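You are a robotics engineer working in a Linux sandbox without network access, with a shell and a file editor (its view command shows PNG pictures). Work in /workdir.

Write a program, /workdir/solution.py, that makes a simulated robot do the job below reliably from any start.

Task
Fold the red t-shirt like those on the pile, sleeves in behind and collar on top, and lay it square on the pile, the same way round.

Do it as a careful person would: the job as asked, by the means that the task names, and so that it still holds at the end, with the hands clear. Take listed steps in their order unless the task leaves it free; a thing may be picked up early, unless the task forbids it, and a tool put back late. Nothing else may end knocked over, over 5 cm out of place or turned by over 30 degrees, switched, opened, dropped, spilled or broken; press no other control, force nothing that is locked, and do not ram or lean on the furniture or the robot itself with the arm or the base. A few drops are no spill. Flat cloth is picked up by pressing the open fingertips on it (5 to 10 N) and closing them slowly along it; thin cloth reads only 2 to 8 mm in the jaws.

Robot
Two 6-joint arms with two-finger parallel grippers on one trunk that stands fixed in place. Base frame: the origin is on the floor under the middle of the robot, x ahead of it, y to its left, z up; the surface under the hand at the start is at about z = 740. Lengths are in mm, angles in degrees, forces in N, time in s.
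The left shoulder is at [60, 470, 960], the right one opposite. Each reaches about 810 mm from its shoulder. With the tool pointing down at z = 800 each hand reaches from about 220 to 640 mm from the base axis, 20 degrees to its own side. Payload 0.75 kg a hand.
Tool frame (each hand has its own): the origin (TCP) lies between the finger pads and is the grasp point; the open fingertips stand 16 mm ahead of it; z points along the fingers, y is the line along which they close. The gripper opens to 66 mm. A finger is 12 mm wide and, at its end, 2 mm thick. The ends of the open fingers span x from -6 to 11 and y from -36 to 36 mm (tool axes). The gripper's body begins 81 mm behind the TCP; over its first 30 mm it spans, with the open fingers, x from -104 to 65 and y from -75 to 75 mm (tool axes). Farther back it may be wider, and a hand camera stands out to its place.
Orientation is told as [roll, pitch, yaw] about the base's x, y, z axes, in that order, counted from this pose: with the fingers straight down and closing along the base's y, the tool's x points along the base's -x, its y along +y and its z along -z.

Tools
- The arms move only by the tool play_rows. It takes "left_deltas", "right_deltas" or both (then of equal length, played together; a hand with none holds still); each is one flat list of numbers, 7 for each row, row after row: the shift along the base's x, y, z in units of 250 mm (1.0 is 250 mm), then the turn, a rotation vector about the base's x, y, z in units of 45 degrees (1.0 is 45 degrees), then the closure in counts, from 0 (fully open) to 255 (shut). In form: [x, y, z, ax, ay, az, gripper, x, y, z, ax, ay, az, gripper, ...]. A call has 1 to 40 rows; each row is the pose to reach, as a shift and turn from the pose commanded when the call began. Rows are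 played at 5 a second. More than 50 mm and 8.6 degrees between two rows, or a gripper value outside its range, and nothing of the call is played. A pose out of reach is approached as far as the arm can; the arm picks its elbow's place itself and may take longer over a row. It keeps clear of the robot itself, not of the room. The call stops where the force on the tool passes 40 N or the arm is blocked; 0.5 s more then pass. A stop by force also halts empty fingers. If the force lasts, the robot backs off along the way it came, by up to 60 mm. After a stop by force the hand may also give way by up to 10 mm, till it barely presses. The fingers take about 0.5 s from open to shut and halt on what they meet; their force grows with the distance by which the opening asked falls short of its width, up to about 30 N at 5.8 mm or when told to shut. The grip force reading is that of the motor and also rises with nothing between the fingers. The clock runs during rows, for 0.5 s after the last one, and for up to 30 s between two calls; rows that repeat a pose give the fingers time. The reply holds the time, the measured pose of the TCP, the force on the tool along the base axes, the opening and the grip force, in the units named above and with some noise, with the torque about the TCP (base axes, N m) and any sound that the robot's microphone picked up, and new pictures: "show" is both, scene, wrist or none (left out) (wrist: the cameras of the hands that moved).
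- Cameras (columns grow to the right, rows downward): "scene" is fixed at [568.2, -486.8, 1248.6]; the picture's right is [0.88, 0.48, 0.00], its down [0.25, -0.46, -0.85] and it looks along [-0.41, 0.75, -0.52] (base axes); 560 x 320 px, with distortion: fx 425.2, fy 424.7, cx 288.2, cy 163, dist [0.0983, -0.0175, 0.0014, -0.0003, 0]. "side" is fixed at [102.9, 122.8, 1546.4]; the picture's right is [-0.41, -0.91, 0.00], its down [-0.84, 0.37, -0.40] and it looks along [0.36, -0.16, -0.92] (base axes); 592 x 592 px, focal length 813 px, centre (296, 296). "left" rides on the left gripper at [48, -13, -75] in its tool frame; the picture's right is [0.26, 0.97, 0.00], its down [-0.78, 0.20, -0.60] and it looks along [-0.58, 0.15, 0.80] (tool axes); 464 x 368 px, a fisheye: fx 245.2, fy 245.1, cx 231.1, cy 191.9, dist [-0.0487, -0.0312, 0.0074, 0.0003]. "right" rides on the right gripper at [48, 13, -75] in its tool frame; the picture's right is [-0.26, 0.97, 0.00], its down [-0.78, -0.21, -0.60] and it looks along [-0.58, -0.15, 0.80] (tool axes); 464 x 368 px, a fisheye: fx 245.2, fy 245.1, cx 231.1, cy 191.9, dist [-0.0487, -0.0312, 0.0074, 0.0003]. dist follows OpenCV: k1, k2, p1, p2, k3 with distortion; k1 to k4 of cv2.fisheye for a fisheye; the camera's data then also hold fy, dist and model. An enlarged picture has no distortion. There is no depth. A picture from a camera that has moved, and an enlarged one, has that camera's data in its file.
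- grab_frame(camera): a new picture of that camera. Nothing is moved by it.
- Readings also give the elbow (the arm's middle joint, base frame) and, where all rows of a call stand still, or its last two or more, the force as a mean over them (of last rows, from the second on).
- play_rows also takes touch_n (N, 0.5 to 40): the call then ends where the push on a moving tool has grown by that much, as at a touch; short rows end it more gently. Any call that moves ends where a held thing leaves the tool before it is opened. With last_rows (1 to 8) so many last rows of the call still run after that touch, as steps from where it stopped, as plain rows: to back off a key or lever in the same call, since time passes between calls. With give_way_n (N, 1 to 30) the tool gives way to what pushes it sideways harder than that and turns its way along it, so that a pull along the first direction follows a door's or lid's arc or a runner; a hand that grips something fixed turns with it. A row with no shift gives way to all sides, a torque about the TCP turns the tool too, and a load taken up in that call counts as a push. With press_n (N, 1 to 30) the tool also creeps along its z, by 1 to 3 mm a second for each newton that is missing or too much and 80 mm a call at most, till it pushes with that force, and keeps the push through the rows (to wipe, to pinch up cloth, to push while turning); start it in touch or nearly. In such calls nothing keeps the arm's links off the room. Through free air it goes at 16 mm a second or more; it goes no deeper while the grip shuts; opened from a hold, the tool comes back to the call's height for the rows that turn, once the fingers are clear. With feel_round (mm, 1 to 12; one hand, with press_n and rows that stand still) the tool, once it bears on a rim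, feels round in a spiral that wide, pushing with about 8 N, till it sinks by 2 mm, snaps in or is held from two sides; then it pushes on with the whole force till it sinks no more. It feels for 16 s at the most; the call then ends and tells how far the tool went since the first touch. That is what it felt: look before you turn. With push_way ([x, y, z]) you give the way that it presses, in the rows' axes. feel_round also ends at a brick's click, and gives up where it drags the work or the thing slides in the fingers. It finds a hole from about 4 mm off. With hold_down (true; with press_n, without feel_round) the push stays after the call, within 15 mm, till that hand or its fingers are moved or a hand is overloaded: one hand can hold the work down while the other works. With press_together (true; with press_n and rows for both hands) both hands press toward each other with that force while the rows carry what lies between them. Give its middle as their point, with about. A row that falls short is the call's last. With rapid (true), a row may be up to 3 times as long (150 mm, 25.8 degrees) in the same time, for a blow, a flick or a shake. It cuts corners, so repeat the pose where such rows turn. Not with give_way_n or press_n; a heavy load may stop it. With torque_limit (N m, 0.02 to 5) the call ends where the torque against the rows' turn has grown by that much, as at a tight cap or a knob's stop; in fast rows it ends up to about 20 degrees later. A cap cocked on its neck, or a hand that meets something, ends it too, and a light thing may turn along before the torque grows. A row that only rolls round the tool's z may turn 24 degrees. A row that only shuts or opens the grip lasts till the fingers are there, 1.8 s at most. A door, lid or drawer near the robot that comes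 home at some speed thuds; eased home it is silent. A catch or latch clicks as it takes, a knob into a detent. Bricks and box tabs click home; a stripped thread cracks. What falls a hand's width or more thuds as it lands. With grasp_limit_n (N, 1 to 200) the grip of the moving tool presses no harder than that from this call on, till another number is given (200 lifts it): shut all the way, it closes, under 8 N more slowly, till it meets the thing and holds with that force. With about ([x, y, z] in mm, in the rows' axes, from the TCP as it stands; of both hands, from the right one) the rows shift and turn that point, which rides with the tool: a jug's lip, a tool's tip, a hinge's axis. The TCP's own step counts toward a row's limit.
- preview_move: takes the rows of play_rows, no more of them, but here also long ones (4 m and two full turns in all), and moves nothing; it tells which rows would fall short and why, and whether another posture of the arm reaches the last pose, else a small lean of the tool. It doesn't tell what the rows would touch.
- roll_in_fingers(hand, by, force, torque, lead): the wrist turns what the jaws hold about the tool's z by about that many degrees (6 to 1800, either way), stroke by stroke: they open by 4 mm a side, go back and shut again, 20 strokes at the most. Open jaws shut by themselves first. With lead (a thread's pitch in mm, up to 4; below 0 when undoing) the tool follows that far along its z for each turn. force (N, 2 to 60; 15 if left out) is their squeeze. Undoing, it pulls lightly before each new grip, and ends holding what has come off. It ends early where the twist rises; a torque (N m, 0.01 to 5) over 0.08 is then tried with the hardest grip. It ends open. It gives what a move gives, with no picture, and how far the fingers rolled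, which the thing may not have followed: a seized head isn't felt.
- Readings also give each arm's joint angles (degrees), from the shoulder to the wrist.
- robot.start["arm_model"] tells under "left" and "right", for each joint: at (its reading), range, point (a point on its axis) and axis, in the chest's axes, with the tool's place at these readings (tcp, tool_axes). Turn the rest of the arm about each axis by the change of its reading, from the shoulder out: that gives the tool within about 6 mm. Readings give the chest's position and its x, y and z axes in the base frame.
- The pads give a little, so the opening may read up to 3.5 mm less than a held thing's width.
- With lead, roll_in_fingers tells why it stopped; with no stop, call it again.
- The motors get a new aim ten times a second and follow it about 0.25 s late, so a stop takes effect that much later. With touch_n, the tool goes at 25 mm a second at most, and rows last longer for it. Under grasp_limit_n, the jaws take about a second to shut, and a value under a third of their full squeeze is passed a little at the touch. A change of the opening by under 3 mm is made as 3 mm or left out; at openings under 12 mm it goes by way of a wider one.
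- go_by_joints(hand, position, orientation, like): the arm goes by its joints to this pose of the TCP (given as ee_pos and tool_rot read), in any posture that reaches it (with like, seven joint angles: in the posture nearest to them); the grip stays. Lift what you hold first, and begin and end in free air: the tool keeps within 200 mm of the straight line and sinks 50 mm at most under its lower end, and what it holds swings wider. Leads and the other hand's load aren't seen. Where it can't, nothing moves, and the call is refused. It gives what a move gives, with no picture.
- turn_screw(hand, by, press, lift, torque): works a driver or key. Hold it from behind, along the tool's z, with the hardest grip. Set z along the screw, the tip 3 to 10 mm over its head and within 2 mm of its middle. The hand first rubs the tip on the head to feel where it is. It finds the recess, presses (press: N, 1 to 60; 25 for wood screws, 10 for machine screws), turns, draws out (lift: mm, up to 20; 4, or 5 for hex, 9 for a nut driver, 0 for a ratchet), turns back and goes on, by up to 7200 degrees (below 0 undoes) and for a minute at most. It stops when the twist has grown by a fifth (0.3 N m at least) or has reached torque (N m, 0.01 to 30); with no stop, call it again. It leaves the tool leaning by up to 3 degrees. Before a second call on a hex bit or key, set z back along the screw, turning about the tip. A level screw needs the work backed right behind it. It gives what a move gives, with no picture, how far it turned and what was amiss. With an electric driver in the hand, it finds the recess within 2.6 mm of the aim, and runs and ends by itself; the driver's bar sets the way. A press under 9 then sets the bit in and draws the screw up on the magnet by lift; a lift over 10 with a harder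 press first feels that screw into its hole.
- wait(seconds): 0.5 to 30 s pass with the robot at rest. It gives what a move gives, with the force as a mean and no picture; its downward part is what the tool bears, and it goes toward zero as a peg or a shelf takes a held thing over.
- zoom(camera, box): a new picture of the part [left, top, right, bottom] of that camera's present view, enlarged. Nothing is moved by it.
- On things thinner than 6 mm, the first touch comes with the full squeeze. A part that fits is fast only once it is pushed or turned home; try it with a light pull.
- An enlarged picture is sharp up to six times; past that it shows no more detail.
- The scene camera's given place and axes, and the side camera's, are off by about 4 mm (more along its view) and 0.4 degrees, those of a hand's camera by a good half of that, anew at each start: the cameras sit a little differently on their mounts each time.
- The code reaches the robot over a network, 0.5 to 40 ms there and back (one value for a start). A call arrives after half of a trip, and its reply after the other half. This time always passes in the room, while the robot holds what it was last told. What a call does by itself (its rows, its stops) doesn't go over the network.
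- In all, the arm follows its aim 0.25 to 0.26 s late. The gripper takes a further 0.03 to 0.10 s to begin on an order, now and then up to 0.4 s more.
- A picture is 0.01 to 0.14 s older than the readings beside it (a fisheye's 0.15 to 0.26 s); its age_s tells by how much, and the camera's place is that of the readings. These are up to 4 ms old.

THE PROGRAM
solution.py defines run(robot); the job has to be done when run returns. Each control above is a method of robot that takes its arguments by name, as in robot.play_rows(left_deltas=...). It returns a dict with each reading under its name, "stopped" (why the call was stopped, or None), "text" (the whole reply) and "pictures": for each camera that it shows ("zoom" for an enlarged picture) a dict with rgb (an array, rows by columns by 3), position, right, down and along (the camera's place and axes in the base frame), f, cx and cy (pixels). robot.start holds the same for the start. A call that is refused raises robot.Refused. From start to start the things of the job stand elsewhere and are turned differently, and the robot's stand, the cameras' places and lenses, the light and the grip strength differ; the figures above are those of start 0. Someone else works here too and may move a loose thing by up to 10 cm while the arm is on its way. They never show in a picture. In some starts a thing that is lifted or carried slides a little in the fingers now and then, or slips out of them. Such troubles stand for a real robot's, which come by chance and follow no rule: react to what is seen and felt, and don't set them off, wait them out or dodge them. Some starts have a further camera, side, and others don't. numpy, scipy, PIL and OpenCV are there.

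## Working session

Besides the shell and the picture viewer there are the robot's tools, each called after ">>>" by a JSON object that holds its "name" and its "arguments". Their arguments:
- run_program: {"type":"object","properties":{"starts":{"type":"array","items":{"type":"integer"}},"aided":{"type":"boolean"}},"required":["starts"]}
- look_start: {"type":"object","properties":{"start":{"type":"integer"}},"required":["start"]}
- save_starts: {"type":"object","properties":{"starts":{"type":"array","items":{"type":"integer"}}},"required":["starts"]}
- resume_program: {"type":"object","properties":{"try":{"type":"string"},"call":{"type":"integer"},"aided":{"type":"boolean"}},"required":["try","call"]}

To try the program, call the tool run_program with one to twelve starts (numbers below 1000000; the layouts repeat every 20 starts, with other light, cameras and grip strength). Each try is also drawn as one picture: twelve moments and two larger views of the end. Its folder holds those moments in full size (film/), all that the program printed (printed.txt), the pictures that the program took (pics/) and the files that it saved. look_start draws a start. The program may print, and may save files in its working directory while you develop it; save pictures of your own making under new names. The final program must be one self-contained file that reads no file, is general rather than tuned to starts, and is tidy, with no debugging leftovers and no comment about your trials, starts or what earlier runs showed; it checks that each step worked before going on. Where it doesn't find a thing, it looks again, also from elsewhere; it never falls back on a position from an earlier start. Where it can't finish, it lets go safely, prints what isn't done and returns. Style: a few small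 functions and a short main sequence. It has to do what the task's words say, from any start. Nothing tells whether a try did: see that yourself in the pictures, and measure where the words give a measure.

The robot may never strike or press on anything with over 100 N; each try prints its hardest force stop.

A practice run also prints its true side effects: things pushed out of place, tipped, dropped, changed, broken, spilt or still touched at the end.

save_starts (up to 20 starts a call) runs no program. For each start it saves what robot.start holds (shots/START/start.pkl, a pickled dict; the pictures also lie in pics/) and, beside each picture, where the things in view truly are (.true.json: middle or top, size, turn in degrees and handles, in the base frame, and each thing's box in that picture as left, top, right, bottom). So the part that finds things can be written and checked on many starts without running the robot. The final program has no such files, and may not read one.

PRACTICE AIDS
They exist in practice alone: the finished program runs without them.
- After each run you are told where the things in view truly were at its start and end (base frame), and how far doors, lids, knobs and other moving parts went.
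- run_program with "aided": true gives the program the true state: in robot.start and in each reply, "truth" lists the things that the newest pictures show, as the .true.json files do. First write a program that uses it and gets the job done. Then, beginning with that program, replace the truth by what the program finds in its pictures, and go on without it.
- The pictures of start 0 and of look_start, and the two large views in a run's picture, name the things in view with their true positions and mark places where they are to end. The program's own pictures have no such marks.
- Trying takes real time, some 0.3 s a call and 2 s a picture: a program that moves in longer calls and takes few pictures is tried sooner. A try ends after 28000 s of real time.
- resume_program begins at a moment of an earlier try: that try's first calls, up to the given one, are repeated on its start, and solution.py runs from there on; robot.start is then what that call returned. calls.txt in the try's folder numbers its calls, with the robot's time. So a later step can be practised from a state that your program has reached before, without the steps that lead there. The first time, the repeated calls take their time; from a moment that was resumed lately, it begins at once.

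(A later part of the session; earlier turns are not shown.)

```bash
cd /workdir; cat dev/lib1.py; echo ------; cat dev/vis1.py; echo ------; cat dev/act1.py; echo ------; cat dev/act2.py; echo -----; cat dev/e5.py
```

```text
import time, pickle, builtins
def print(*a):
    with open('log.txt','a') as f: builtins.print(*a,file=f)
import numpy as np, cv2
from scipy.spatial.transform import Rotation as Rot
np.set_printoptions(precision=1, suppress=True, linewidth=200)
HANDS=('left','right')
DOWN=Rot.from_matrix(np.diag([-1.,1.,-1.]))
SH={'left':np.array([60,470,960.]),'right':np.array([60,-470,960.])}
def V(*a): return np.array(a,float)
def ori(yaw=0,lean=(0,0)):
    """yaw about the fingers, then the wrist leans toward the horizontal vector lean (degrees long)"""
    return Rot.from_rotvec(np.radians([-lean[1],lean[0],0]))*Rot.from_euler('z',yaw,degrees=True)
def ax(r): return (r*DOWN).as_matrix().T
def reach(h,tip,r): return np.linalg.norm(np.array(tip)-216*ax(r)[2]-SH[h])
def fit_lean(h,tip,yaw,lean=(0,0),lim=592):
    lean=np.array(lean,float); u=(SH[h]-tip)[:2]; u/=np.linalg.norm(u)
    for k in range(70):
        if reach(h,tip,ori(yaw,lean+k*u))<=lim: break
    return ori(yaw,lean+k*u)
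class Bot:
    def __init__(s,robot,cmd=None):
        s.r=robot; s.last=robot.start; s.t0=time.time()
        s.cmd=cmd or {h:(s.tip(h),s.rot(h),s.last[h+'_finger_gap']) for h in HANDS}
    def rot(s,h): return Rot.from_euler('xyz',s.last[h+'_tool_rot'],degrees=True)
    def tip(s,h): return np.array(s.last[h+'_ee_pos'],float)+16*ax(s.rot(h))[2]
    def log(s,tag,hands):
        l=s.last
        for h in hands:
            c=s.cmd[h]
            print(f"{tag:8s} t={l['time_s']:.1f}/{time.time()-s.t0:.0f} {h[0]} cmd={c[0]} err={s.tip(h)-c[0]} rerr={np.degrees((s.rot(h)*c[1].inv()).as_rotvec())} F={l.get(h+'_mean force',l[h+'_wrist_force'])} gap={l[h+'_finger_gap']}"+(f" STOP {l['stopped']}" if l['stopped'] else ''))
    def plan(s,paths,step=45,astep=8):
        """paths: hand -> list of (tip, rot, gap[, min rows])"""
        out={h:[] for h in paths}; prev={h:s.cmd[h] for h in paths}
        for k in range(len(next(iter(paths.values())))):
            nxt={}; n=1
            for h in paths:
                p,r,g,m=(list(paths[h][k])+[None]*3)[:4]
                p=prev[h][0] if p is None else np.array(p,float)
                r=prev[h][1] if r is None else r
                g=prev[h][2] if g is None else g
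                nxt[h]=(p,r,g)
                n=max(n,m or 1,int(np.ceil(np.linalg.norm(p-prev[h][0])/step)),int(np.ceil(np.degrees((r*prev[h][1].inv()).magnitude())/astep)))
            for h in paths:
                a,b=prev[h],nxt[h]; rv=(b[1]*a[1].inv()).as_rotvec()
                for i in range(1,n+1):
                    t=i/n; out[h].append((a[0]+(b[0]-a[0])*t,Rot.from_rotvec(rv*t)*a[1],a[2]+(b[2]-a[2])*t))
            prev=nxt
        return out
    def deltas(s,h,rows):
        p0,r0,_=s.cmd[h]; p0=p0-16*ax(r0)[2]; fl=[]
        for p,r,g in rows:
            fl+=list((p-16*ax(r)[2]-p0)/250)+list(np.degrees((r*r0.inv()).as_rotvec())/45)+[int(round(255*(1-np.clip(g,0,66)/66)))]
        return [float(v) for v in fl]
    def move(s,tag,step=45,astep=8,opts={},**paths):
        out=s.plan(paths,step,astep); N=len(next(iter(out.values())))
        for i in range(0,N,40):
            s.last=s.r.play_rows(**{h+'_deltas':s.deltas(h,out[h][i:i+40]) for h in paths},**opts)
            for h in paths: s.cmd[h]=out[h][min(i+39,N-1)]
            s.log(tag,paths)
            extra=[l for l in s.last['text'].split('\n') if not l.startswith(('left_','right_','time_s','chest','left joints','right joints'))]
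            if extra: print('   >>',extra)
            if s.last['stopped']:
                for h in paths: s.cmd[h]=(s.tip(h),s.rot(h),s.cmd[h][2])
                break
        return s.last
    def preview(s,h,tip,r,g=None):
        return s.r.preview_move(**{h+'_deltas':s.deltas(h,[(np.array(tip,float),r,s.cmd[h][2] if g is None else g)])})
    def snap(s,*cams):
        o=[s.r.grab_frame(camera=c) for c in cams]
        for t in o[-1].get('truth',[]):
            if t['name']=='red t-shirt': print('   truth own',t['own_corners'],'neck',t['neck'],'top',t['top_z'],'open',t['lies_open'],{k:v for k,v in t.items() if k not in ('name','own_corners','neck','top_z','lies_open','corners')}); s.truth=t
        return [r['pictures'][c] for r,c in zip(o,cams)]
def key(robot): return tuple(int(round(v)) for v in robot.start['pictures']['scene']['position'][:2])
------
def project(pic, P):
    P=np.asarray(P,float)
    R=np.array([pic['right'],pic['down'],pic['along']],float)
    c=(P-np.asarray(pic['position'],float))@R.T
    z=c[...,2]; model=pic.get('model'); fx=pic['f']; fy=pic.get('fy',fx)
    if model=='fisheye':
        r=np.hypot(c[...,0],c[...,1])+1e-9
        th=np.arctan2(r,z); k=pic['dist']; t2=th*th
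        d=th*(1+t2*(k[0]+t2*(k[1]+t2*(k[2]+t2*k[3]))))
        x=c[...,0]/r*d; y=c[...,1]/r*d; ok=th<1.2
    else:
        zz=np.maximum(z,1e-3); x=c[...,0]/zz; y=c[...,1]/zz; r2=x*x+y*y; ok=(z>1)&(r2<1.5)
        if model=='radial':
            k1,k2,p1,p2,k3=pic['dist']; g=1+r2*(k1+r2*(k2+r2*k3))
            x,y=x*g+2*p1*x*y+p2*(r2+2*x*x), y*g+p1*(r2+2*y*y)+2*p2*x*y
    u=fx*x+pic['cx']; v=fy*y+pic['cy']
    return np.stack([np.where(ok,u,-1e4),np.where(ok,v,-1e4)],-1)
def cloth_points(pic,z=743):
    X,Y=np.meshgrid(np.arange(150,720.),np.arange(-275,320.),indexing='ij')
    uv=project(pic,np.stack([X,Y,np.full_like(X,z)],-1)).astype(np.float32)-0.5
    t=cv2.remap(cv2.GaussianBlur(np.ascontiguousarray(pic['rgb']),(3,3),0),uv[...,0],uv[...,1],cv2.INTER_LINEAR).astype(float)+4
    red=np.log(t[...,0]/t[...,1]); m=red>0.5*(np.median(red[200:300,250:300])+np.median(red[100:200,520:560]))
    n,lab,st,_=cv2.connectedComponentsWithStats(m.astype(np.uint8)); m=lab==1+np.argmax(st[1:,4])
    return np.stack([X[m],Y[m]],-1)
------
Z=741.
def sgn(h): return 1 if h=='right' else -1
def mir(h,p): p=np.array(p,float); p[1]*=sgn(h); return p
def Ry(a): return Rot.from_euler('y',a,degrees=True)
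def Rx(a): return Rot.from_euler('x',a,degrees=True)
def Rz(a): return Rot.from_euler('z',a,degrees=True)
PARK={'left':[(V(330,340,1000),ori(),66)],'right':[(V(330,-340,1000),ori(),66)]}
def arc(h,p0,p1,yaw0,yaw1,lean0,lean1,n=10,hf=0.85,zend=10,hmin=0):
    p0=V(*p0,Z);p1=V(*p1,Z); r=np.linalg.norm(p1-p0)/2; out=[]
    for i in range(1,n+1):
        t=i/n; u=2*t-1
        p=p0+(p1-p0)*t+V(0,0,r*hf*(1-abs(u)**1.5)+zend*t)
        out.append((p,fit_lean(h,p,yaw0+(yaw1-yaw0)*t,np.array(lean0)*(1-t)+np.array(lean1)*t,lim=585),0))
    return out
def edge_pinch(b,G,depth=9,snap=True,high=110):
    """G: hand -> dict(e edge point, n inward normal, r, op, bite, stay); returns the grip points"""
    P={h:V(*(g['e']+g['n']*(g['bite']-g['op']/2)),0) for h,g in G.items()}
    drop={h:abs(ax(g['r'])[1][2])*g['op']/2+abs(ax(g['r'])[0][2])*5 for h,g in G.items()}
    b.move('above',**{h:[(P[h]+V(0,0,Z+high),g['r'],g['op']),(P[h]+V(0,0,Z+16+drop[h]),None,None,3)] for h,g in G.items()})
    C={h:P[h]-(b.tip(h)-b.cmd[h][0])*V(1,1,0) for h in G}
    b.move('press',**{h:[(C[h]+V(0,0,Z-depth+drop[h]),None,None,3)] for h in G})
    if snap: b.snap(*G)
    S={h:V(*g['n'],0)*g['op']/2*g['stay']-V(0,0,abs(ax(g['r'])[1][2])*g['op']/2*0.7) for h,g in G.items()}
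    b.move('close',**{h:[(b.cmd[h][0]+S[h],None,0,5),(None,None,0)] for h in G})
    if snap: b.snap(*G)
    return {h:(P[h]+S[h])[:2] for h in G}
def sweep(b,h,w,yaw,lean,dist=30,then=[]):
    q,r,_=b.cmd[h]; w=V(*w,0)
    b.move('open',**{h:[(q,r,24),(q+w*dist+V(0,0,8),fit_lean(h,q+w*dist,yaw,lean,lim=585),24,3),(q+w*dist*.6+V(0,0,100),None,24,2)]+then})
def mirror(p,a,c):
    d=(c-a)/np.linalg.norm(c-a); v=p-a; return a+2*d*(v@d)-v
def fold_hem(b,h,T,x=215,lean=18,diag=455,op=34,bite=22,stay=0.5,tilt=0,hf=0.7,F=92,dist=20):
    sg=sgn(h); e=T(mir(h,(x,-166))); n=V(0,sg); ln=V(lean,-sg*tilt)
    p=edge_pinch(b,{h:dict(e=e,n=n,r=ori(0,ln),op=op,bite=bite,stay=stay)})[h]
    a=T(mir(h,(190,-F))); c=T(mir(h,(diag,-166))) if diag else a+V(100,0)
    p1=mirror(e+n*bite*.8,a,c); w=(p1-p)/np.linalg.norm(p1-p); p1=p1-w*6
    yaw=-2*np.degrees(np.arctan2(w[0],abs(w[1])))*sg
    b.move('fold',**{h:arc(h,p,p1,0,yaw,ln,(max(lean,10),0),hf=hf,n=8)})
    sweep(b,h,w,yaw,(max(lean,10),0),dist)
def fold_sleeve(b,h,T,s=0.5,op=28,bite=20,stay=0.5,hf=0.6,F=92,diag=0,dist=30,tilt=0):
    sg=sgn(h); e=T(mir(h,V(436,-205)+V(94,-52)*s)); n=mir(h,(0.484,0.875)); yaw=-29*sg; ln=-n*tilt
    p=edge_pinch(b,{h:dict(e=e,n=n,r=ori(yaw,ln),op=op,bite=bite,stay=stay)})[h]
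    a=T(mir(h,(615,-F))); c=T(mir(h,(diag,-166))) if diag else a-V(100,0)
    p1=mirror(e+n*bite*.8,a,c); w=(p1-p)/np.linalg.norm(p1-p); p1=p1-w*14
    y1=-yaw-2*np.degrees(np.arctan2(w[0],abs(w[1])))*sg
    b.move('fold',**{h:arc(h,p,p1,yaw,y1,ln,(0,0),hf=hf,n=12,zend=14)})
    sweep(b,h,w,y1,(0,0),dist)
def frame(b):
    t=b.truth; c=V(*t['neck'][:2]); m=V(*t['centre'][:2])
    return lambda p: np.array(p)+c-V(624,0)
def half(b,op=40,bite=26,stay=1.0,tilt=8,x=24,th1=130,roll=True,hf=0.8,lean=18,zend=22):
    P=cloth_points(b.snap('side')[0]); x0=np.percentile(P[:,0],0.3); x1=P[:,0].max(); G={}; E={}
    for h in HANDS:
        sg=sgn(h); edge=lambda xx: sg*np.percentile(sg*P[abs(P[:,0]-xx)<12,1],0.5)
        G[h]=dict(e=V(x0+x,edge(x0+x)),n=V(0,sg),r=Ry(lean)*Rx(sg*tilt),op=op,bite=bite,stay=stay); E[h]=edge(x1-27-x)
    print('strip',x0,x1,[G[h]['e'] for h in HANDS],E)
    p=edge_pinch(b,G); dy=(E['left']+E['right']-G['left']['e'][1]-G['right']['e'][1])/2
    paths={}
    for h in HANDS:
        sg=sgn(h); p0=V(*p[h],Z); p1=V(x1-27-x,p[h][1]+dy+sg*2,Z); r=(p1-p0)[0]/2; out=[]
        for t in np.linspace(0,1,25)[1:]:
            q=p0+(p1-p0)*t+V(0,0,r*hf*(1-abs(2*t-1)**2)+zend*t)
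            if roll: o=Ry(np.interp(t,[0,.15,.85,1],[lean,30,165,180]))*Rx(sg*np.interp(t,[0,.08,.4,.6,1],[tilt,tilt+5,80,95,th1]))
            else: o=fit_lean(h,q,0,(lean*(1-t),0),585)
            out.append((q,o,0))
        paths[h]=out
    b.move('half1',**{h:paths[h][:12] for h in HANDS}); b.snap('scene','side')
    b.move('half2',**{h:paths[h][12:] for h in HANDS}); b.snap('side','right')
    b.move('open',**{h:[(None,None,22),(b.cmd[h][0]+(V(0,-sgn(h)*45,12) if roll else V(0,0,30)),None,22,4),(b.cmd[h][0]+V(-20,-sgn(h)*120,110),None,22)] for h in HANDS})
    b.snap('side','scene')
------
def unit(v): return v/np.linalg.norm(v)
def other(h): return 'left' if h=='right' else 'right'
def drag(b,h,p,d,depth=5,op=30):
    r=ori(90*-sgn(h),unit(d)*10); p=V(*p,0); d=V(*d,0)
    b.move('above',**{h:[(p+V(0,0,Z+110),r,op),(p+V(0,0,Z+16),None,None,3)]})
    b.move('drag',**{h:[(p+V(0,0,Z-depth),None,None,2),(None,None,None,1),(p+d+V(0,0,Z-depth),None,None,int(np.linalg.norm(d)/14))]})
    b.move('up',**{h:[(p+d+V(0,0,Z+120),None,None)]})
def side_frame(b,h):
    """shirt coordinates -> base, from the hem corner and sleeve tip of side h"""
    oc=np.array(b.truth['own_corners'])[:,:2]; H,S=(oc[0],oc[3]) if h=='right' else (oc[1],oc[2])
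    H0,S0=mir(h,(190,-166.5)),mir(h,(536,-252.5)); a=np.arctan2(*(S-H)[::-1])-np.arctan2(*(S0-H0)[::-1]); c,s=np.cos(a),np.sin(a)
    R=np.array([[c,-s],[s,c]]); return (lambda p: H+R@(np.array(p)-H0)),np.degrees(a)
def side2(b,h,s=0.7,hf=0.65,hf2=0.8,F=92,x=218,lean=18,t1=35,pull=90,op=34,bite=22,tilt=3,short=8,dist=25,stay=0.5,slack=0):
    o=other(h); sg=sgn(h); T,a=side_frame(b,h); print('frame',a)
    es=mir(h,V(436,-205)+V(94,-52)*s); ns=mir(h,(0.484,0.875)); eh=mir(h,(x,-166)); nh=V(0,sg)
    G={h:dict(e=T(es),n=T(es+ns)-T(es),r=ori(-29*sg+a,-ns*3),op=28,bite=21,stay=stay),
       o:dict(e=T(eh),n=T(eh+nh)-T(eh),r=ori(a,(lean,-sg*tilt)),op=op,bite=bite,stay=stay)}
    print('reach',reach(o,V(*(T(eh)+nh*12),Z),G[o]['r']))
    p=edge_pinch(b,G)
    loc={h:es+ns*(21-14+14*stay),o:eh+nh*(bite-op/2+op/2*stay)}
    dy=T(mir(h,(400,0)))[1]-sg*pull; dy=dy if sg*dy>0 else 0; off=V(2,dy)
    q={k:loc[k]+off for k in loc}; q[o]=q[o]+V(slack,0)
    b.move('pull',step=20,**{h:[(V(*p[h],Z+6),None,0),(V(*q[h],Z+10),ori(-29*sg),0)],o:[(V(*p[o],Z+6),None,0),(V(*q[o],Z+10),fit_lean(o,V(*q[o],Z+10),0,(lean,0),588),0)]})
    Fy=-sg*F+dy; land=lambda k,sh: V(q[k][0],2*Fy-q[k][1]-sg*sh)
    A=arc(h,q[h],land(h,short+6),-29*sg,29*sg,(0,0),(0,0),hf=hf,n=14,zend=14)
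    B=arc(o,q[o],land(o,short+4),0,0,(lean,sg*18),(lean+t1*0.3,sg*t1),hf=hf2,n=14,zend=8)
    B=[(pp+V(0,0,8*(1-i/13)),r,g) for i,(pp,r,g) in enumerate(B)]
    b.move('fold1',**{h:A[:7],o:B[:7]}); b.snap('scene')
    b.move('fold2',**{h:A[7:],o:B[7:]}); b.snap(h,o)
    w=V(0,sg,0); P={k:b.cmd[k][0] for k in G}
    b.move('open',**{h:[(None,None,24),(P[h]+w*dist+V(0,0,8),fit_lean(h,P[h]+w*dist,29*sg,lim=585),24,3),(P[h]+V(0,0,100),None,24,2)]+PARK[h],
                     o:[(P[o]+V(0,0,4),None,20),(P[o]+w*dist+V(0,0,14),None,20,3),(P[o]+w*dist*2+V(20,0,110),None,20,2)]+PARK[o]})
    b.snap('side')
def half2(b,op=40,bite=28,stay=1.0,tilt=12,x=24,th1=130,hf=0.75,lean=18,zend=22,squeeze=0,step=24,snap=False,short=27):
    P=cloth_points(b.snap('side')[0]); x0=np.percentile(P[:,0],0.3); x1=P[:,0].max(); G={}; E={}
    for h in HANDS:
        sg=sgn(h); edge=lambda xx: sg*np.percentile(sg*P[abs(P[:,0]-xx)<12,1],0.5)
        G[h]=dict(e=V(x0+x,edge(x0+x)),n=V(0,sg),r=Ry(lean)*Rx(sg*tilt),op=op,bite=bite,stay=stay); E[h]=edge(x1-27-x)
    print('strip',x0,x1,[G[h]['e'] for h in HANDS],E)
    p=edge_pinch(b,G,snap=False); dy=(E['left']+E['right']-G['left']['e'][1]-G['right']['e'][1])/2
    paths={}
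    for h in HANDS:
        sg=sgn(h); p0=V(*p[h],Z); p1=V(x1-short-x,p[h][1]+dy+sg*1,Z); r=(p1-p0)[0]/2; out=[]
        for t in np.linspace(0,1,step+1)[1:]:
            q=p0+(p1-p0)*t+V(0,sg*squeeze*np.interp(t,[0.5,0.7,0.85,1],[0,1,1,0]),r*hf*(1-abs(2*t-1)**2)+zend*t)
            o=Ry(np.interp(t,[0,.15,.85,1],[lean,30,165,180]))*Rx(sg*np.interp(t,[0,.08,.4,.6,1],[tilt,tilt+5,80,90,th1]))
            out.append((q,o,0))
        paths[h]=out
    k=int(step*.75)
    b.move('half1',**{h:paths[h][:k] for h in HANDS}); b.snap('scene','right')
    b.move('half2',**{h:paths[h][k:] for h in HANDS})
    b.move('open',**{h:[(None,None,22),(b.cmd[h][0]+V(0,-sgn(h)*45,12),None,22,4),(b.cmd[h][0]+V(-30,-sgn(h)*120,130),None,22)] for h in HANDS})
    b.move('park',step=45,astep=8,**{h:[(V(380,-sgn(h)*300,1000),Ry(90)*Rx(sgn(h)*70),66)]+PARK[h] for h in HANDS})
def carry(b,edge='side',op=60,bite=45,tilt=20,stay=-1,t1=45,depth=8,grip=20,over=25):
    h='right'; P=cloth_points(b.snap('side')[0],748); piles=[t for t in b.r.start['truth'] if t['name'].startswith('folded')]
    pile=max(piles,key=lambda t:t['centre'][2]); c=V(*pile['centre'][:2],0); a=pile['yaw']+90; top=802
    x0,x1=np.percentile(P[:,0],0.3),P[:,0].max(); y0,y1=np.percentile(P[:,1],[1,99]); print('bundle',x0,x1,y0,y1,'pile',c,a)
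    if edge=='side':
        xm=(x0+x1)/2; e=V(xm,np.percentile(P[abs(P[:,0]-xm)<15,1],0.5)); n=V(0,1); yaw0=0; yaw1=a; L=y1-y0; w=Rz(a).apply(V(0,1,0))
    else:
        ym=(y0+y1)/2; e=V(np.percentile(P[abs(P[:,1]-ym)<15,0],0.5),ym); n=V(1,0); yaw0=-90; yaw1=90+a; L=x1-x0; w=Rz(a).apply(V(-1,0,0))
    g=dict(e=e,n=n,r=ori(yaw0,-n*tilt),op=op*1.0,bite=bite,stay=stay); k=np.cos(np.radians(tilt))
    outer=V(*(e-n*(op-bite)*k),Z); up=ax(g['r'])[1]; up=up*np.sign(up[:2]@n)
    b.move('above',**{h:[(outer+up*op/2+V(0,0,110),g['r'],op),(outer+up*op/2+V(0,0,18),None,None,3)]})
    C=outer-(b.tip(h)-b.cmd[h][0])*V(1,1,0)-V(0,0,depth)
    b.move('press',**{h:[(C+up*op/2,None,None,3)]}); b.snap(h)
    C2=C+V(*n,0)*op/2*k*(1+stay)
    b.move('close',**{h:[(C2,None,0,6),(None,None,0)]}); b.snap(h)
    p=b.cmd[h][0]; H=L-grip
    p1=V(p[0]-30,p[1]-30,Z+H*.6); p2=V(min(p[0]-30,430),p[1]-100,top+H+25)
    b.move('lift',step=25,**{h:[(p+V(0,0,35),None,0),(p1,fit_lean(h,p1,yaw0,-n*10),0),(p2,fit_lean(h,p2,yaw0),0)]}); b.snap('scene','side')
    s0=c-w*(L/2+20)+V(0,0,top+H+25)
    mid=(p2+s0)/2
    b.move('carry',step=30,**{h:[(mid,fit_lean(h,mid,(yaw0+yaw1)/2),0),(s0,fit_lean(h,s0,yaw1),0)]}); b.snap('scene',h)
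    s1=c-w*(L/2+20)+V(0,0,top+H-over); s2=c+w*(L/2-grip)+V(0,0,top+10)
    path=[(s1,fit_lean(h,s1,yaw1),0,3)]+[(s1+(s2-s1)*t,ori(yaw1,w[:2]*t1*min(1,t*1.3)),0) for t in np.linspace(0,1,13)[1:]]
    b.move('lay1',**{h:path[:8]}); b.snap('scene')
    b.move('lay2',**{h:path[8:]}); b.snap('scene',h)
    o=V(0,0,1); far=45 if edge=='side' else 15
    b.move('open',**{h:[(s2+o*6,None,36),(s2+w*far+o*14,None,36,4),(s2+w*far*1.5+o*130,None,36)]})
    look=c+Rz(a).apply(V(-10,0,0))+V(0,0,1010)
    b.move('look',**{h:[(look+w*60+V(30,0,0),ori((yaw1+a)/2),66),(look+V(60,0,0),ori(a,(20,0)),66)]}); b.snap(h,'scene')
-----
VAR=[({},{},{}),
 (dict(hf=0.8,hf2=1.0),dict(squeeze=25),dict(tilt=40,op=66,bite=60)),
 (dict(s=0.55),dict(squeeze=40),dict(tilt=10,op=50,bite=36,stay=1)),
 (dict(s=0.85),dict(op=56,bite=44,tilt=10),dict(edge='fold',t1=15)),
 (dict(t1=10),dict(op=56,bite=44,squeeze=25),dict(edge='fold',tilt=10,op=50,bite=36,stay=1,t1=15)),
 (dict(hf=0.5,hf2=0.7),dict(th1=115,zend=45),dict(tilt=15,op=66,bite=52,stay=0)),
 (dict(t1=50,x=230),dict(hf=0.5),dict(edge='fold',tilt=40,op=66,bite=60,t1=15)),
 (dict(stay=1),dict(hf=0.5,squeeze=25),dict(tilt=25,op=60,bite=48,stay=0.3)),
 (dict(slack=4),dict(step=12,squeeze=25),dict(tilt=55,op=66,bite=62)),
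 (dict(op=28,bite=18),dict(x=16,squeeze=25),dict(tilt=20,op=44,bite=32,stay=0)),
 (dict(dist=10),dict(th1=150,squeeze=25),dict(edge='fold',tilt=20,op=50,bite=38,stay=0,t1=15)),
 (dict(s=0.7,hf=0.9,hf2=1.0),dict(op=66,bite=56,tilt=8),dict(tilt=30,op=66,bite=54,stay=-0.3))]
def run(robot):
    b=Bot(robot); sv,fv,cv=VAR[VARIANT[key(robot)]]; print(sv,fv,cv)
    b.move('park',right=PARK['right'])
    drag(b,'left',(455,195),(0,105)); b.snap('side')
    side2(b,'right',**sv)
    P=cloth_points(b.snap('side')[0]); ye=P[abs(P[:,0]-430)<20,1].min()
    oc=np.array(b.truth['own_corners'])
    drag(b,'right',(430,ye+18),(0,66-oc[1][1]),depth=2); b.snap('side')
    side2(b,'left',**sv)
    half2(b,**fv)
    carry(b,**cv)
```

```bash
cd /workdir; ls runs; cat runs/007_start19/log.txt | cut -c1-260 | head -80; ls runs/007_start19/pics
```

```text
002_start19
004_start119
004_start19
004_start59
005_start1
005_start11
005_start119
005_start13
005_start139
005_start14
005_start17
005_start19
005_start24
005_start29
005_start39
005_start59
006_start1
006_start11
006_start119
006_start13
006_start139
006_start14
006_start17
006_start19
006_start24
006_start29
006_start39
006_start59
007_start1
007_start11
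007_start119
007_start13
007_start139
007_start14
007_start17
007_start19
007_start24
007_start29
007_start39
007_start59
{} {} {}
park     t=1.6/2 r cmd=[ 330. -340. 1000.] err=[0.4 1.5 8.8] rerr=[ 0.3  0.2 -0.1] F=[2.4, 1.1, 1.3] gap=65.9
above    t=5.1/6 l cmd=[455. 195. 757.] err=[-0.1 -1.8  6.5] rerr=[ 1.7 -0.3  0.3] F=[0.8, -0.1, 1.8] gap=30.0
drag     t=7.6/40 l cmd=[455. 300. 736.] err=[ -4.6 -10.7   5. ] rerr=[ 1.1 -0.3 -0.3] F=[2.7, -5.7, 4.3] gap=30.0
up       t=8.7/52 l cmd=[455. 300. 861.] err=[-9.4 -0.  -7. ] rerr=[ 1.6  1.3 -0.3] F=[-0.5, -1.4, -1.4] gap=30.0
   truth own [[225.0, -97.0, 742.0], [189.0, 234.0, 742.0], [528.0, 354.0, 742.0], [568.0, -149.0, 742.0]] neck [634.0, 110.0, 742.0] top 750.0 open 1.0 {'centre': [435.0, 92.0, 742.0]}
frame 5.33769364098459
reach 620.1177066182979
above    t=11.9/57 r cmd=[ 545.2 -136.2  757.8] err=[-1.8 -4.  90.3] rerr=[-0.4  0.1 -0. ] F=[-6.3, -4.5, -1.0] gap=28.1
above    t=11.9/57 l cmd=[252.4 -88.9 759.9] err=[11.9 29.8 83.7] rerr=[ 0.6 -1.4  6.4] F=[1.9, -2.8, -1.2] gap=33.1
   >> ['left hand out of reach, approached as far as the arm can: row 11 (row 11: the arm is stretched; short by 32.0 mm and 6.0 degrees)']
press    t=12.7/59 r cmd=[ 547.  -132.1  732.8] err=[ -1.6  -5.9 113.2] rerr=[ 0.1 -0.5 -0. ] F=[1.4, -0.2, 1.7] gap=28.1
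press    t=12.7/59 l cmd=[ 240.5 -118.7  734.9] err=[ 23.8  60.1 109.5] rerr=[ 0.8 -1.4  6.2] F=[-2.6, 4.2, 0.0] gap=33.1
   >> ['left hand out of reach, approached as far as the arm can: row 1 (row 1: joint 2 at its end (1 is at the shoulder); short by 11.0 mm and 0.0 degrees)']
   truth own [[225.0, -97.0, 742.0], [189.0, 234.0, 742.0], [528.0, 354.0, 742.0], [568.0, -149.0, 742.0]] neck [634.0, 110.0, 742.0] top 750.0 open 1.0 {'centre': [435.0, 92.0, 742.0]}
close    t=14.4/65 r cmd=[ 549.8 -125.7  732.2] err=[ -3.7  -7.5 107.5] rerr=[-0.2  0.1 -0. ] F=[-1.6, -2.0, 0.3] gap=0.0
close    t=14.4/65 l cmd=[ 239.7 -110.2  733.9] err=[20.5 60.7 97.8] rerr=[ 1.7 -1.1  6.3] F=[4.8, -8.6, -0.6] gap=0.0
   truth own [[225.0, -97.0, 742.0], [189.0, 234.0, 742.0], [528.0, 354.0, 742.0], [568.0, -149.0, 742.0]] neck [634.0, 110.0, 742.0] top 750.0 open 1.0 {'centre': [435.0, 92.0, 742.0]}
pull     t=16.6/72 r cmd=[ 510.6 -229.2  751. ] err=[ -5.3  -0.1 101.4] rerr=[-0.4  0.6  0.1] F=[4.9, 3.6, -1.0] gap=0.0
pull     t=16.6/72 l cmd=[ 220.  -152.5  751. ] err=[ 27.4  60.9 100. ] rerr=[1.2 1.5 6.3] F=[3.1, -6.8, -2.2] gap=0.0
fold1    t=18.5/75 r cmd=[510.6 -99.  832.6] err=[ -2.7  -3.1 109. ] rerr=[ 0.3  0.  -0.4] F=[-5.3, -3.3, -0.5] gap=0.0
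fold1    t=18.5/75 l cmd=[220.  -98.  792.9] err=[ 21.9  57.6 104.4] rerr=[2.3 2.2 6. ] F=[3.0, -4.2, -1.3] gap=0.0
   truth own [[225.0, -97.0, 742.0], [189.0, 234.0, 742.0], [528.0, 354.0, 742.0], [568.0, -149.0, 742.0]] neck [634.0, 110.0, 742.0] top 750.0 open 1.0 {'centre': [435.0, 92.0, 742.0]}
fold2    t=20.5/79 r cmd=[510.6  31.2 755. ] err=[ -1.3  -5.8 107.5] rerr=[0.2 0.5 0.1] F=[1.7, 1.4, 0.9] gap=0.0
fold2    t=20.5/79 l cmd=[220.  -43.5 749. ] err=[ 21.1  58.9 108.6] rerr=[1.9 3.1 5.5] F=[2.7, -3.2, -2.2] gap=0.0
   truth own [[225.0, -97.0, 742.0], [189.0, 234.0, 742.0], [528.0, 354.0, 742.0], [568.0, -149.0, 742.0]] neck [634.0, 110.0, 742.0] top 750.0 open 1.0 {'centre': [435.0, 92.0, 742.0]}
open     t=24.4/88 r cmd=[ 330. -340. 1000.] err=[  1.5   3.  113.2] rerr=[ 0.7 -0.1  0.1] F=[2.6, 2.3, 1.3] gap=65.5
open     t=24.4/88 l cmd=[ 330.  340. 1000.] err=[ 27.2  55.4 110.9] rerr=[-2.4  0.9  5.8] F=[-0.1, 0.4, -1.6] gap=65.9
   truth own [[225.0, -97.0, 742.0], [189.0, 234.0, 742.0], [528.0, 354.0, 742.0], [568.0, -149.0, 742.0]] neck [634.0, 110.0, 742.0] top 750.0 open 1.0 {'centre': [435.0, 92.0, 742.0]}
   truth own [[225.0, -97.0, 742.0], [189.0, 234.0, 742.0], [528.0, 354.0, 742.0], [568.0, -149.0, 742.0]] neck [634.0, 110.0, 742.0] top 750.0 open 1.0 {'centre': [435.0, 92.0, 742.0]}
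above    t=28.1/96 r cmd=[430. -61. 757.] err=[  0.   -6.  114.1] rerr=[-1.3 -0.4 -0.5] F=[1.4, 0.5, 1.0] gap=29.6
drag     t=31.6/100 r cmd=[ 430. -229.  739.] err=[ -5.   -2.2 105.6] rerr=[-1.7  0.6 -0. ] F=[4.9, 2.8, -1.1] gap=29.6
up       t=32.7/102 r cmd=[ 430. -229.  861.] err=[ -6.7  -1.9 101.9] rerr=[-1.8  1.2  0.4] F=[0.4, 0.2, -1.6] gap=29.6
   truth own [[225.0, -97.0, 742.0], [189.0, 234.0, 742.0], [528.0, 354.0, 742.0], [568.0, -149.0, 742.0]] neck [634.0, 110.0, 742.0] top 750.0 open 1.0 {'centre': [435.0, 92.0, 742.0]}
frame 5.534771836639601
reach 740.0569984101888
above    t=35.0/107 l cmd=[496.1 332.9 757.8] err=[-34.4  56.5 259.5] rerr=[-0.5 -0.5 -6.6] F=[-4.2, 0.8, -0.7] gap=41.0
above    t=35.0/107 r cmd=[217.4 231.2 758.9] err=[  85.  -193.7  190.8] rerr=[ -3.6  -3.8 -39.3] F=[3.3, 4.9, 0.1] gap=32.8
   >> ['right hand out of reach, approached as far as the arm can: row 8 (row 8: the arm is stretched; short by 37.0 mm and 7.0 degrees)']
press    t=36.3/108 l cmd=[530.5 276.3 732.8] err=[-61.2 105.6 277.8] rerr=[-0.6 -0.6 -6.1] F=[-3.9, 0.5, -0.6] gap=28.1
press    t=36.3/108 r cmd=[132.4 424.9 733.9] err=[ 169.7 -387.3  215.3] rerr=[ -3.6  -3.8 -39.4] F=[1.1, 0.8, -1.0] gap=32.8
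   >> ['right hand out of reach, approached as far as the arm can: row 1 (row 1: the arm is stretched; short by 42.0 mm and 0.0 degrees)']
   truth own [[225.0, -97.0, 742.0], [189.0, 234.0, 742.0], [528.0, 354.0, 742.0], [568.0, -149.0, 742.0]] neck [634.0, 110.0, 742.0] top 750.0 open 1.0 {'centre': [435.0, 92.0, 742.0]}
close    t=38.0/113 l cmd=[534.5 270.6 732.2] err=[-60.5 105.8 276.8] rerr=[-0.7 -0.6 -5.9] F=[-3.8, 1.3, -0.9] gap=0.0
close    t=38.0/113 r cmd=[133.2 416.4 733.7] err=[ 166.2 -382.9  216.2] rerr=[ -3.7  -4.  -39. ] F=[4.2, 9.1, 2.1] gap=0.0
   truth own [[225.0, -97.0, 742.0], [189.0, 234.0, 742.0], [528.0, 354.0, 742.0], [568.0, -149.0, 742.0]] neck [634.0, 110.0, 742.0] top 750.0 open 1.0 {'centre': [435.0, 92.0, 742.0]}
pull     t=41.9/122 l cmd=[510.6 229.2 751. ] err=[-60.3 104.9 278.1] rerr=[-1.  -0.4 -5.9] F=[-3.6, 1.4, -1.9] gap=0.0
pull     t=41.9/122 r cmd=[220.  152.5 751. ] err=[ 165.7 -384.1  231.1] rerr=[  0.6  11.4 -37.9] F=[4.2, 2.8, 0.7] gap=0.0
fold1    t=43.8/125 l cmd=[510.6  99.  832.6] err=[-56.2 102.5 277.4] rerr=[-0.9  0.2 -5.2] F=[-5.8, 3.6, -3.0] gap=0.0
fold1    t=43.8/125 r cmd=[220.   98.  792.9] err=[ 164.5 -384.3  228.3] rerr=[ -6.   15.6 -36.3] F=[0.7, 1.0, -0.4] gap=0.0
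   truth own [[225.0, -97.0, 742.0], [189.0, 234.0, 742.0], [528.0, 354.0, 742.0], [568.0, -149.0, 742.0]] neck [634.0, 110.0, 742.0] top 750.0 open 1.0 {'centre': [435.0, 92.0, 742.0]}
fold2    t=45.7/129 l cmd=[510.6 -31.2 755. ] err=[-55.1 105.7 266.7] rerr=[ 1.5 -0.  -5.5] F=[4.6, -3.8, 0.9] gap=0.0
fold2    t=45.7/129 r cmd=[220.   43.5 749. ] err=[ 166.9 -384.   237.7] rerr=[ -8.6  19.8 -33.4] F=[-0.3, 0.1, 2.0] gap=0.0
   truth own [[225.0, -97.0, 742.0], [189.0, 234.0, 742.0], [528.0, 354.0, 742.0], [568.0, -149.0, 742.0]] neck [634.0, 110.0, 742.0] top 750.0 open 1.0 {'centre': [435.0, 92.0, 742.0]}
open     t=48.2/135 l cmd=[ 330.  340. 1000.] err=[  72.5 -159.8  172.3] rerr=[-12.5 -17.6 -26.4] F=[2.9, -2.5, 3.8] gap=37.1
open     t=48.2/135 r cmd=[ 330. -340. 1000.] err=[ 102.5 -139.6  132.1] rerr=[ 27.8  26.2 -40.1] F=[-5.0, 2.2, -2.8] gap=33.9
   >> ['right hand out of reach, approached as far as the arm can: row 10 (row 10: joint 5 at its end (1 is at the shoulder); short by 8.0 mm and 1.0 degrees)']
   truth own [[225.0, -97.0, 742.0], [189.0, 234.0, 742.0], [528.0, 354.0, 742.0], [568.0, -149.0, 742.0]] neck [634.0, 110.0, 742.0] top 750.0 open 1.0 {'centre': [435.0, 92.0, 742.0]}
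   truth own [[225.0, -97.0, 742.0], [189.0, 234.0, 742.0], [528.0, 354.0, 742.0], [568.0, -149.0, 742.0]] neck [634.0, 110.0, 742.0] top 750.0 open 1.0 {'centre': [435.0, 92.0, 742.0]}
strip 196.0 649.0 [array([220., 233.]), array([220., -95.])] {'left': np.float64(244.0), 'right': np.float64(-94.0)}
above    t=50.8/140 l cmd=[220.  225.  762.5] err=[  67.2 -151.3  180.3] rerr=[-18.5 -23.1 -16.6] F=[1.1, -0.7, 0.7] gap=39.8
above    t=50.8/140 r cmd=[220.  -87.  762.5] err=[ 103.5 -146.4  139.3] rerr=[ 15.8  32.6 -40.7] F=[1.9, -0.6, 0.0] gap=39.8
press    t=52.3/143 l cmd=[152.8 376.3 737.5] err=[  69.2 -156.2  179.7] rerr=[-18.5 -22.9 -16.5] F=[1.5, -2.0, 1.6] gap=39.8
press    t=52.3/143 r cmd=[116.5  59.4 737.5] err=[  99.8 -148.7  136.1] rerr=[ 15.2  32.7 -40.3] F=[-1.6, -1.9, 0.8] gap=39.8
close    t=54.1/145 l cmd=[152.8 356.3 734.7] err=[  65.4 -149.8  176.6] rerr=[-18.4 -22.7 -16.2] F=[-2.2, 1.9, 0.3] gap=0.0
close    t=54.1/145 r cmd=[116.5  79.4 734.7] err=[ 102.  -148.8  133.8] rerr=[ 15.3  32.6 -41. ] F=[-1.2, -1.8, 1.1] gap=0.0
half1    t=62.3/156 l cmd=[503.5 208.8 863.8] err=[  61.6 -150.2  163.5] rerr=[ 25.6 -19.3 -13.5] F=[-5.7, 3.3, -1.4] gap=0.0
half1    t=62.3/156 r cmd=[503.5 -61.8 863.8] err=[ 106.7 -161.2  116.7] rerr=[ -4.2  32.3 -43.8] F=[-4.2, -0.7, -0.1] gap=0.0
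   truth own [[225.0, -97.0, 742.0], [189.0, 234.0, 742.0], [528.0, 354.0, 742.0], [568.0, -149.0, 742.0]] neck [634.0, 110.0, 742.0] top 750.0 open 1.0 {'centre': [435.0, 92.0, 742.0]}
half2    t=63.0/160 l cmd=[598. 210. 763.] err=[ -25.9 -152.7  258.3] rerr=[ -1.2 -41.9 -31.3] F=[-6.7, 3.7, -1.8] gap=0.0
half2    t=63.0/160 r cmd=[598. -60. 763.] err=[  12.7 -162.9  215.5] rerr=[  7.1  -8.8 -39. ] F=[-2.9, -0.8, 0.4] gap=0.0
   >> ['right hand out of reach, approached as far as the arm can: row 1 (row 1: joint 6 at its end (1 is at the shoulder); short by 9.0 mm and 4.0 degrees)']
open     t=65.0/163 l cmd=[568. 330. 893.] err=[   4.2 -208.9  158.9] rerr=[ -0.9 -41.5 -31.4] F=[7.4, -1.7, 0.8] gap=21.8
open     t=65.0/163 r cmd=[ 568. -180.  893.] err=[ 41.7 -99.3 110.5] rerr=[  7.6  -8.9 -38.9] F=[4.7, 0.1, -0.7] gap=21.8
   >> ['right hand out of reach, approached as far as the arm can: row 6 (row 6: joint 6 at its end (1 is at the shoulder); short by 13.0 mm and 1.0 degrees)']
park     t=68.1/167 l cmd=[ 330.  340. 1000.] err=[  64.5 -243.7  158.5] rerr=[-77.3  49.6  21.1] F=[-0.7, 0.4, -1.8] gap=63.2
park     t=68.1/167 r cmd=[ 330. -340. 1000.] err=[109.3 -40.7 118.2] rerr=[ 58.3 125.1 -62.4] F=[-3.8, 0.3, 0.7] gap=63.2
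   >> ['right hand out of reach, approached as far as the arm can: row 13 (row 13: joint 5 at its end (1 is at the shoulder); short by 16.0 mm and 7.0 degrees)']
   truth own [[225.0, -97.0, 742.0], [189.0, 234.0, 742.0], [528.0, 354.0, 742.0], [568.0, -149.0, 742.0]] neck [634.0, 110.0, 742.0] top 750.0 open 1.0 {'centre': [435.0, 92.0, 742.0]}
bundle 196.0 646.0 -125.0 303.0 pile [ 374. -435.    0.] -18.0
000_left.json
000_left.png
000_right.json
000_right.png
000_scene.json
000_scene.png
000_side.json
000_side.png
006_side.json
006_side.png
010_right.json
010_right.png
011_left.json
011_left.png
013_right.json
013_right.png
014_left.json
014_left.png
018_scene.json
018_scene.png
020_right.json
020_right.png
021_left.json
021_left.png
024_side.json
024_side.png
025_side.json
025_side.png
030_side.json
030_side.png
033_left.json
033_left.png
034_right.json
034_right.png
037_left.json
037_left.png
038_right.json
038_right.png
042_scene.json
042_scene.png
044_left.json
044_left.png
045_right.json
045_right.png
047_side.json
047_side.png
048_side.json
048_side.png
055_scene.json
055_scene.png
056_right.json
056_right.png
061_side.json
061_side.png
064_right.json
064_right.png
067_right.json
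067_right.png
069_scene.json
069_scene.png
070_side.json
070_side.png
072_scene.json
072_scene.png
073_right.json
073_right.png
075_scene.json
075_scene.png
077_scene.json
077_scene.png
078_right.json
078_right.png
081_right.json
081_right.png
082_scene.json
082_scene.png
```

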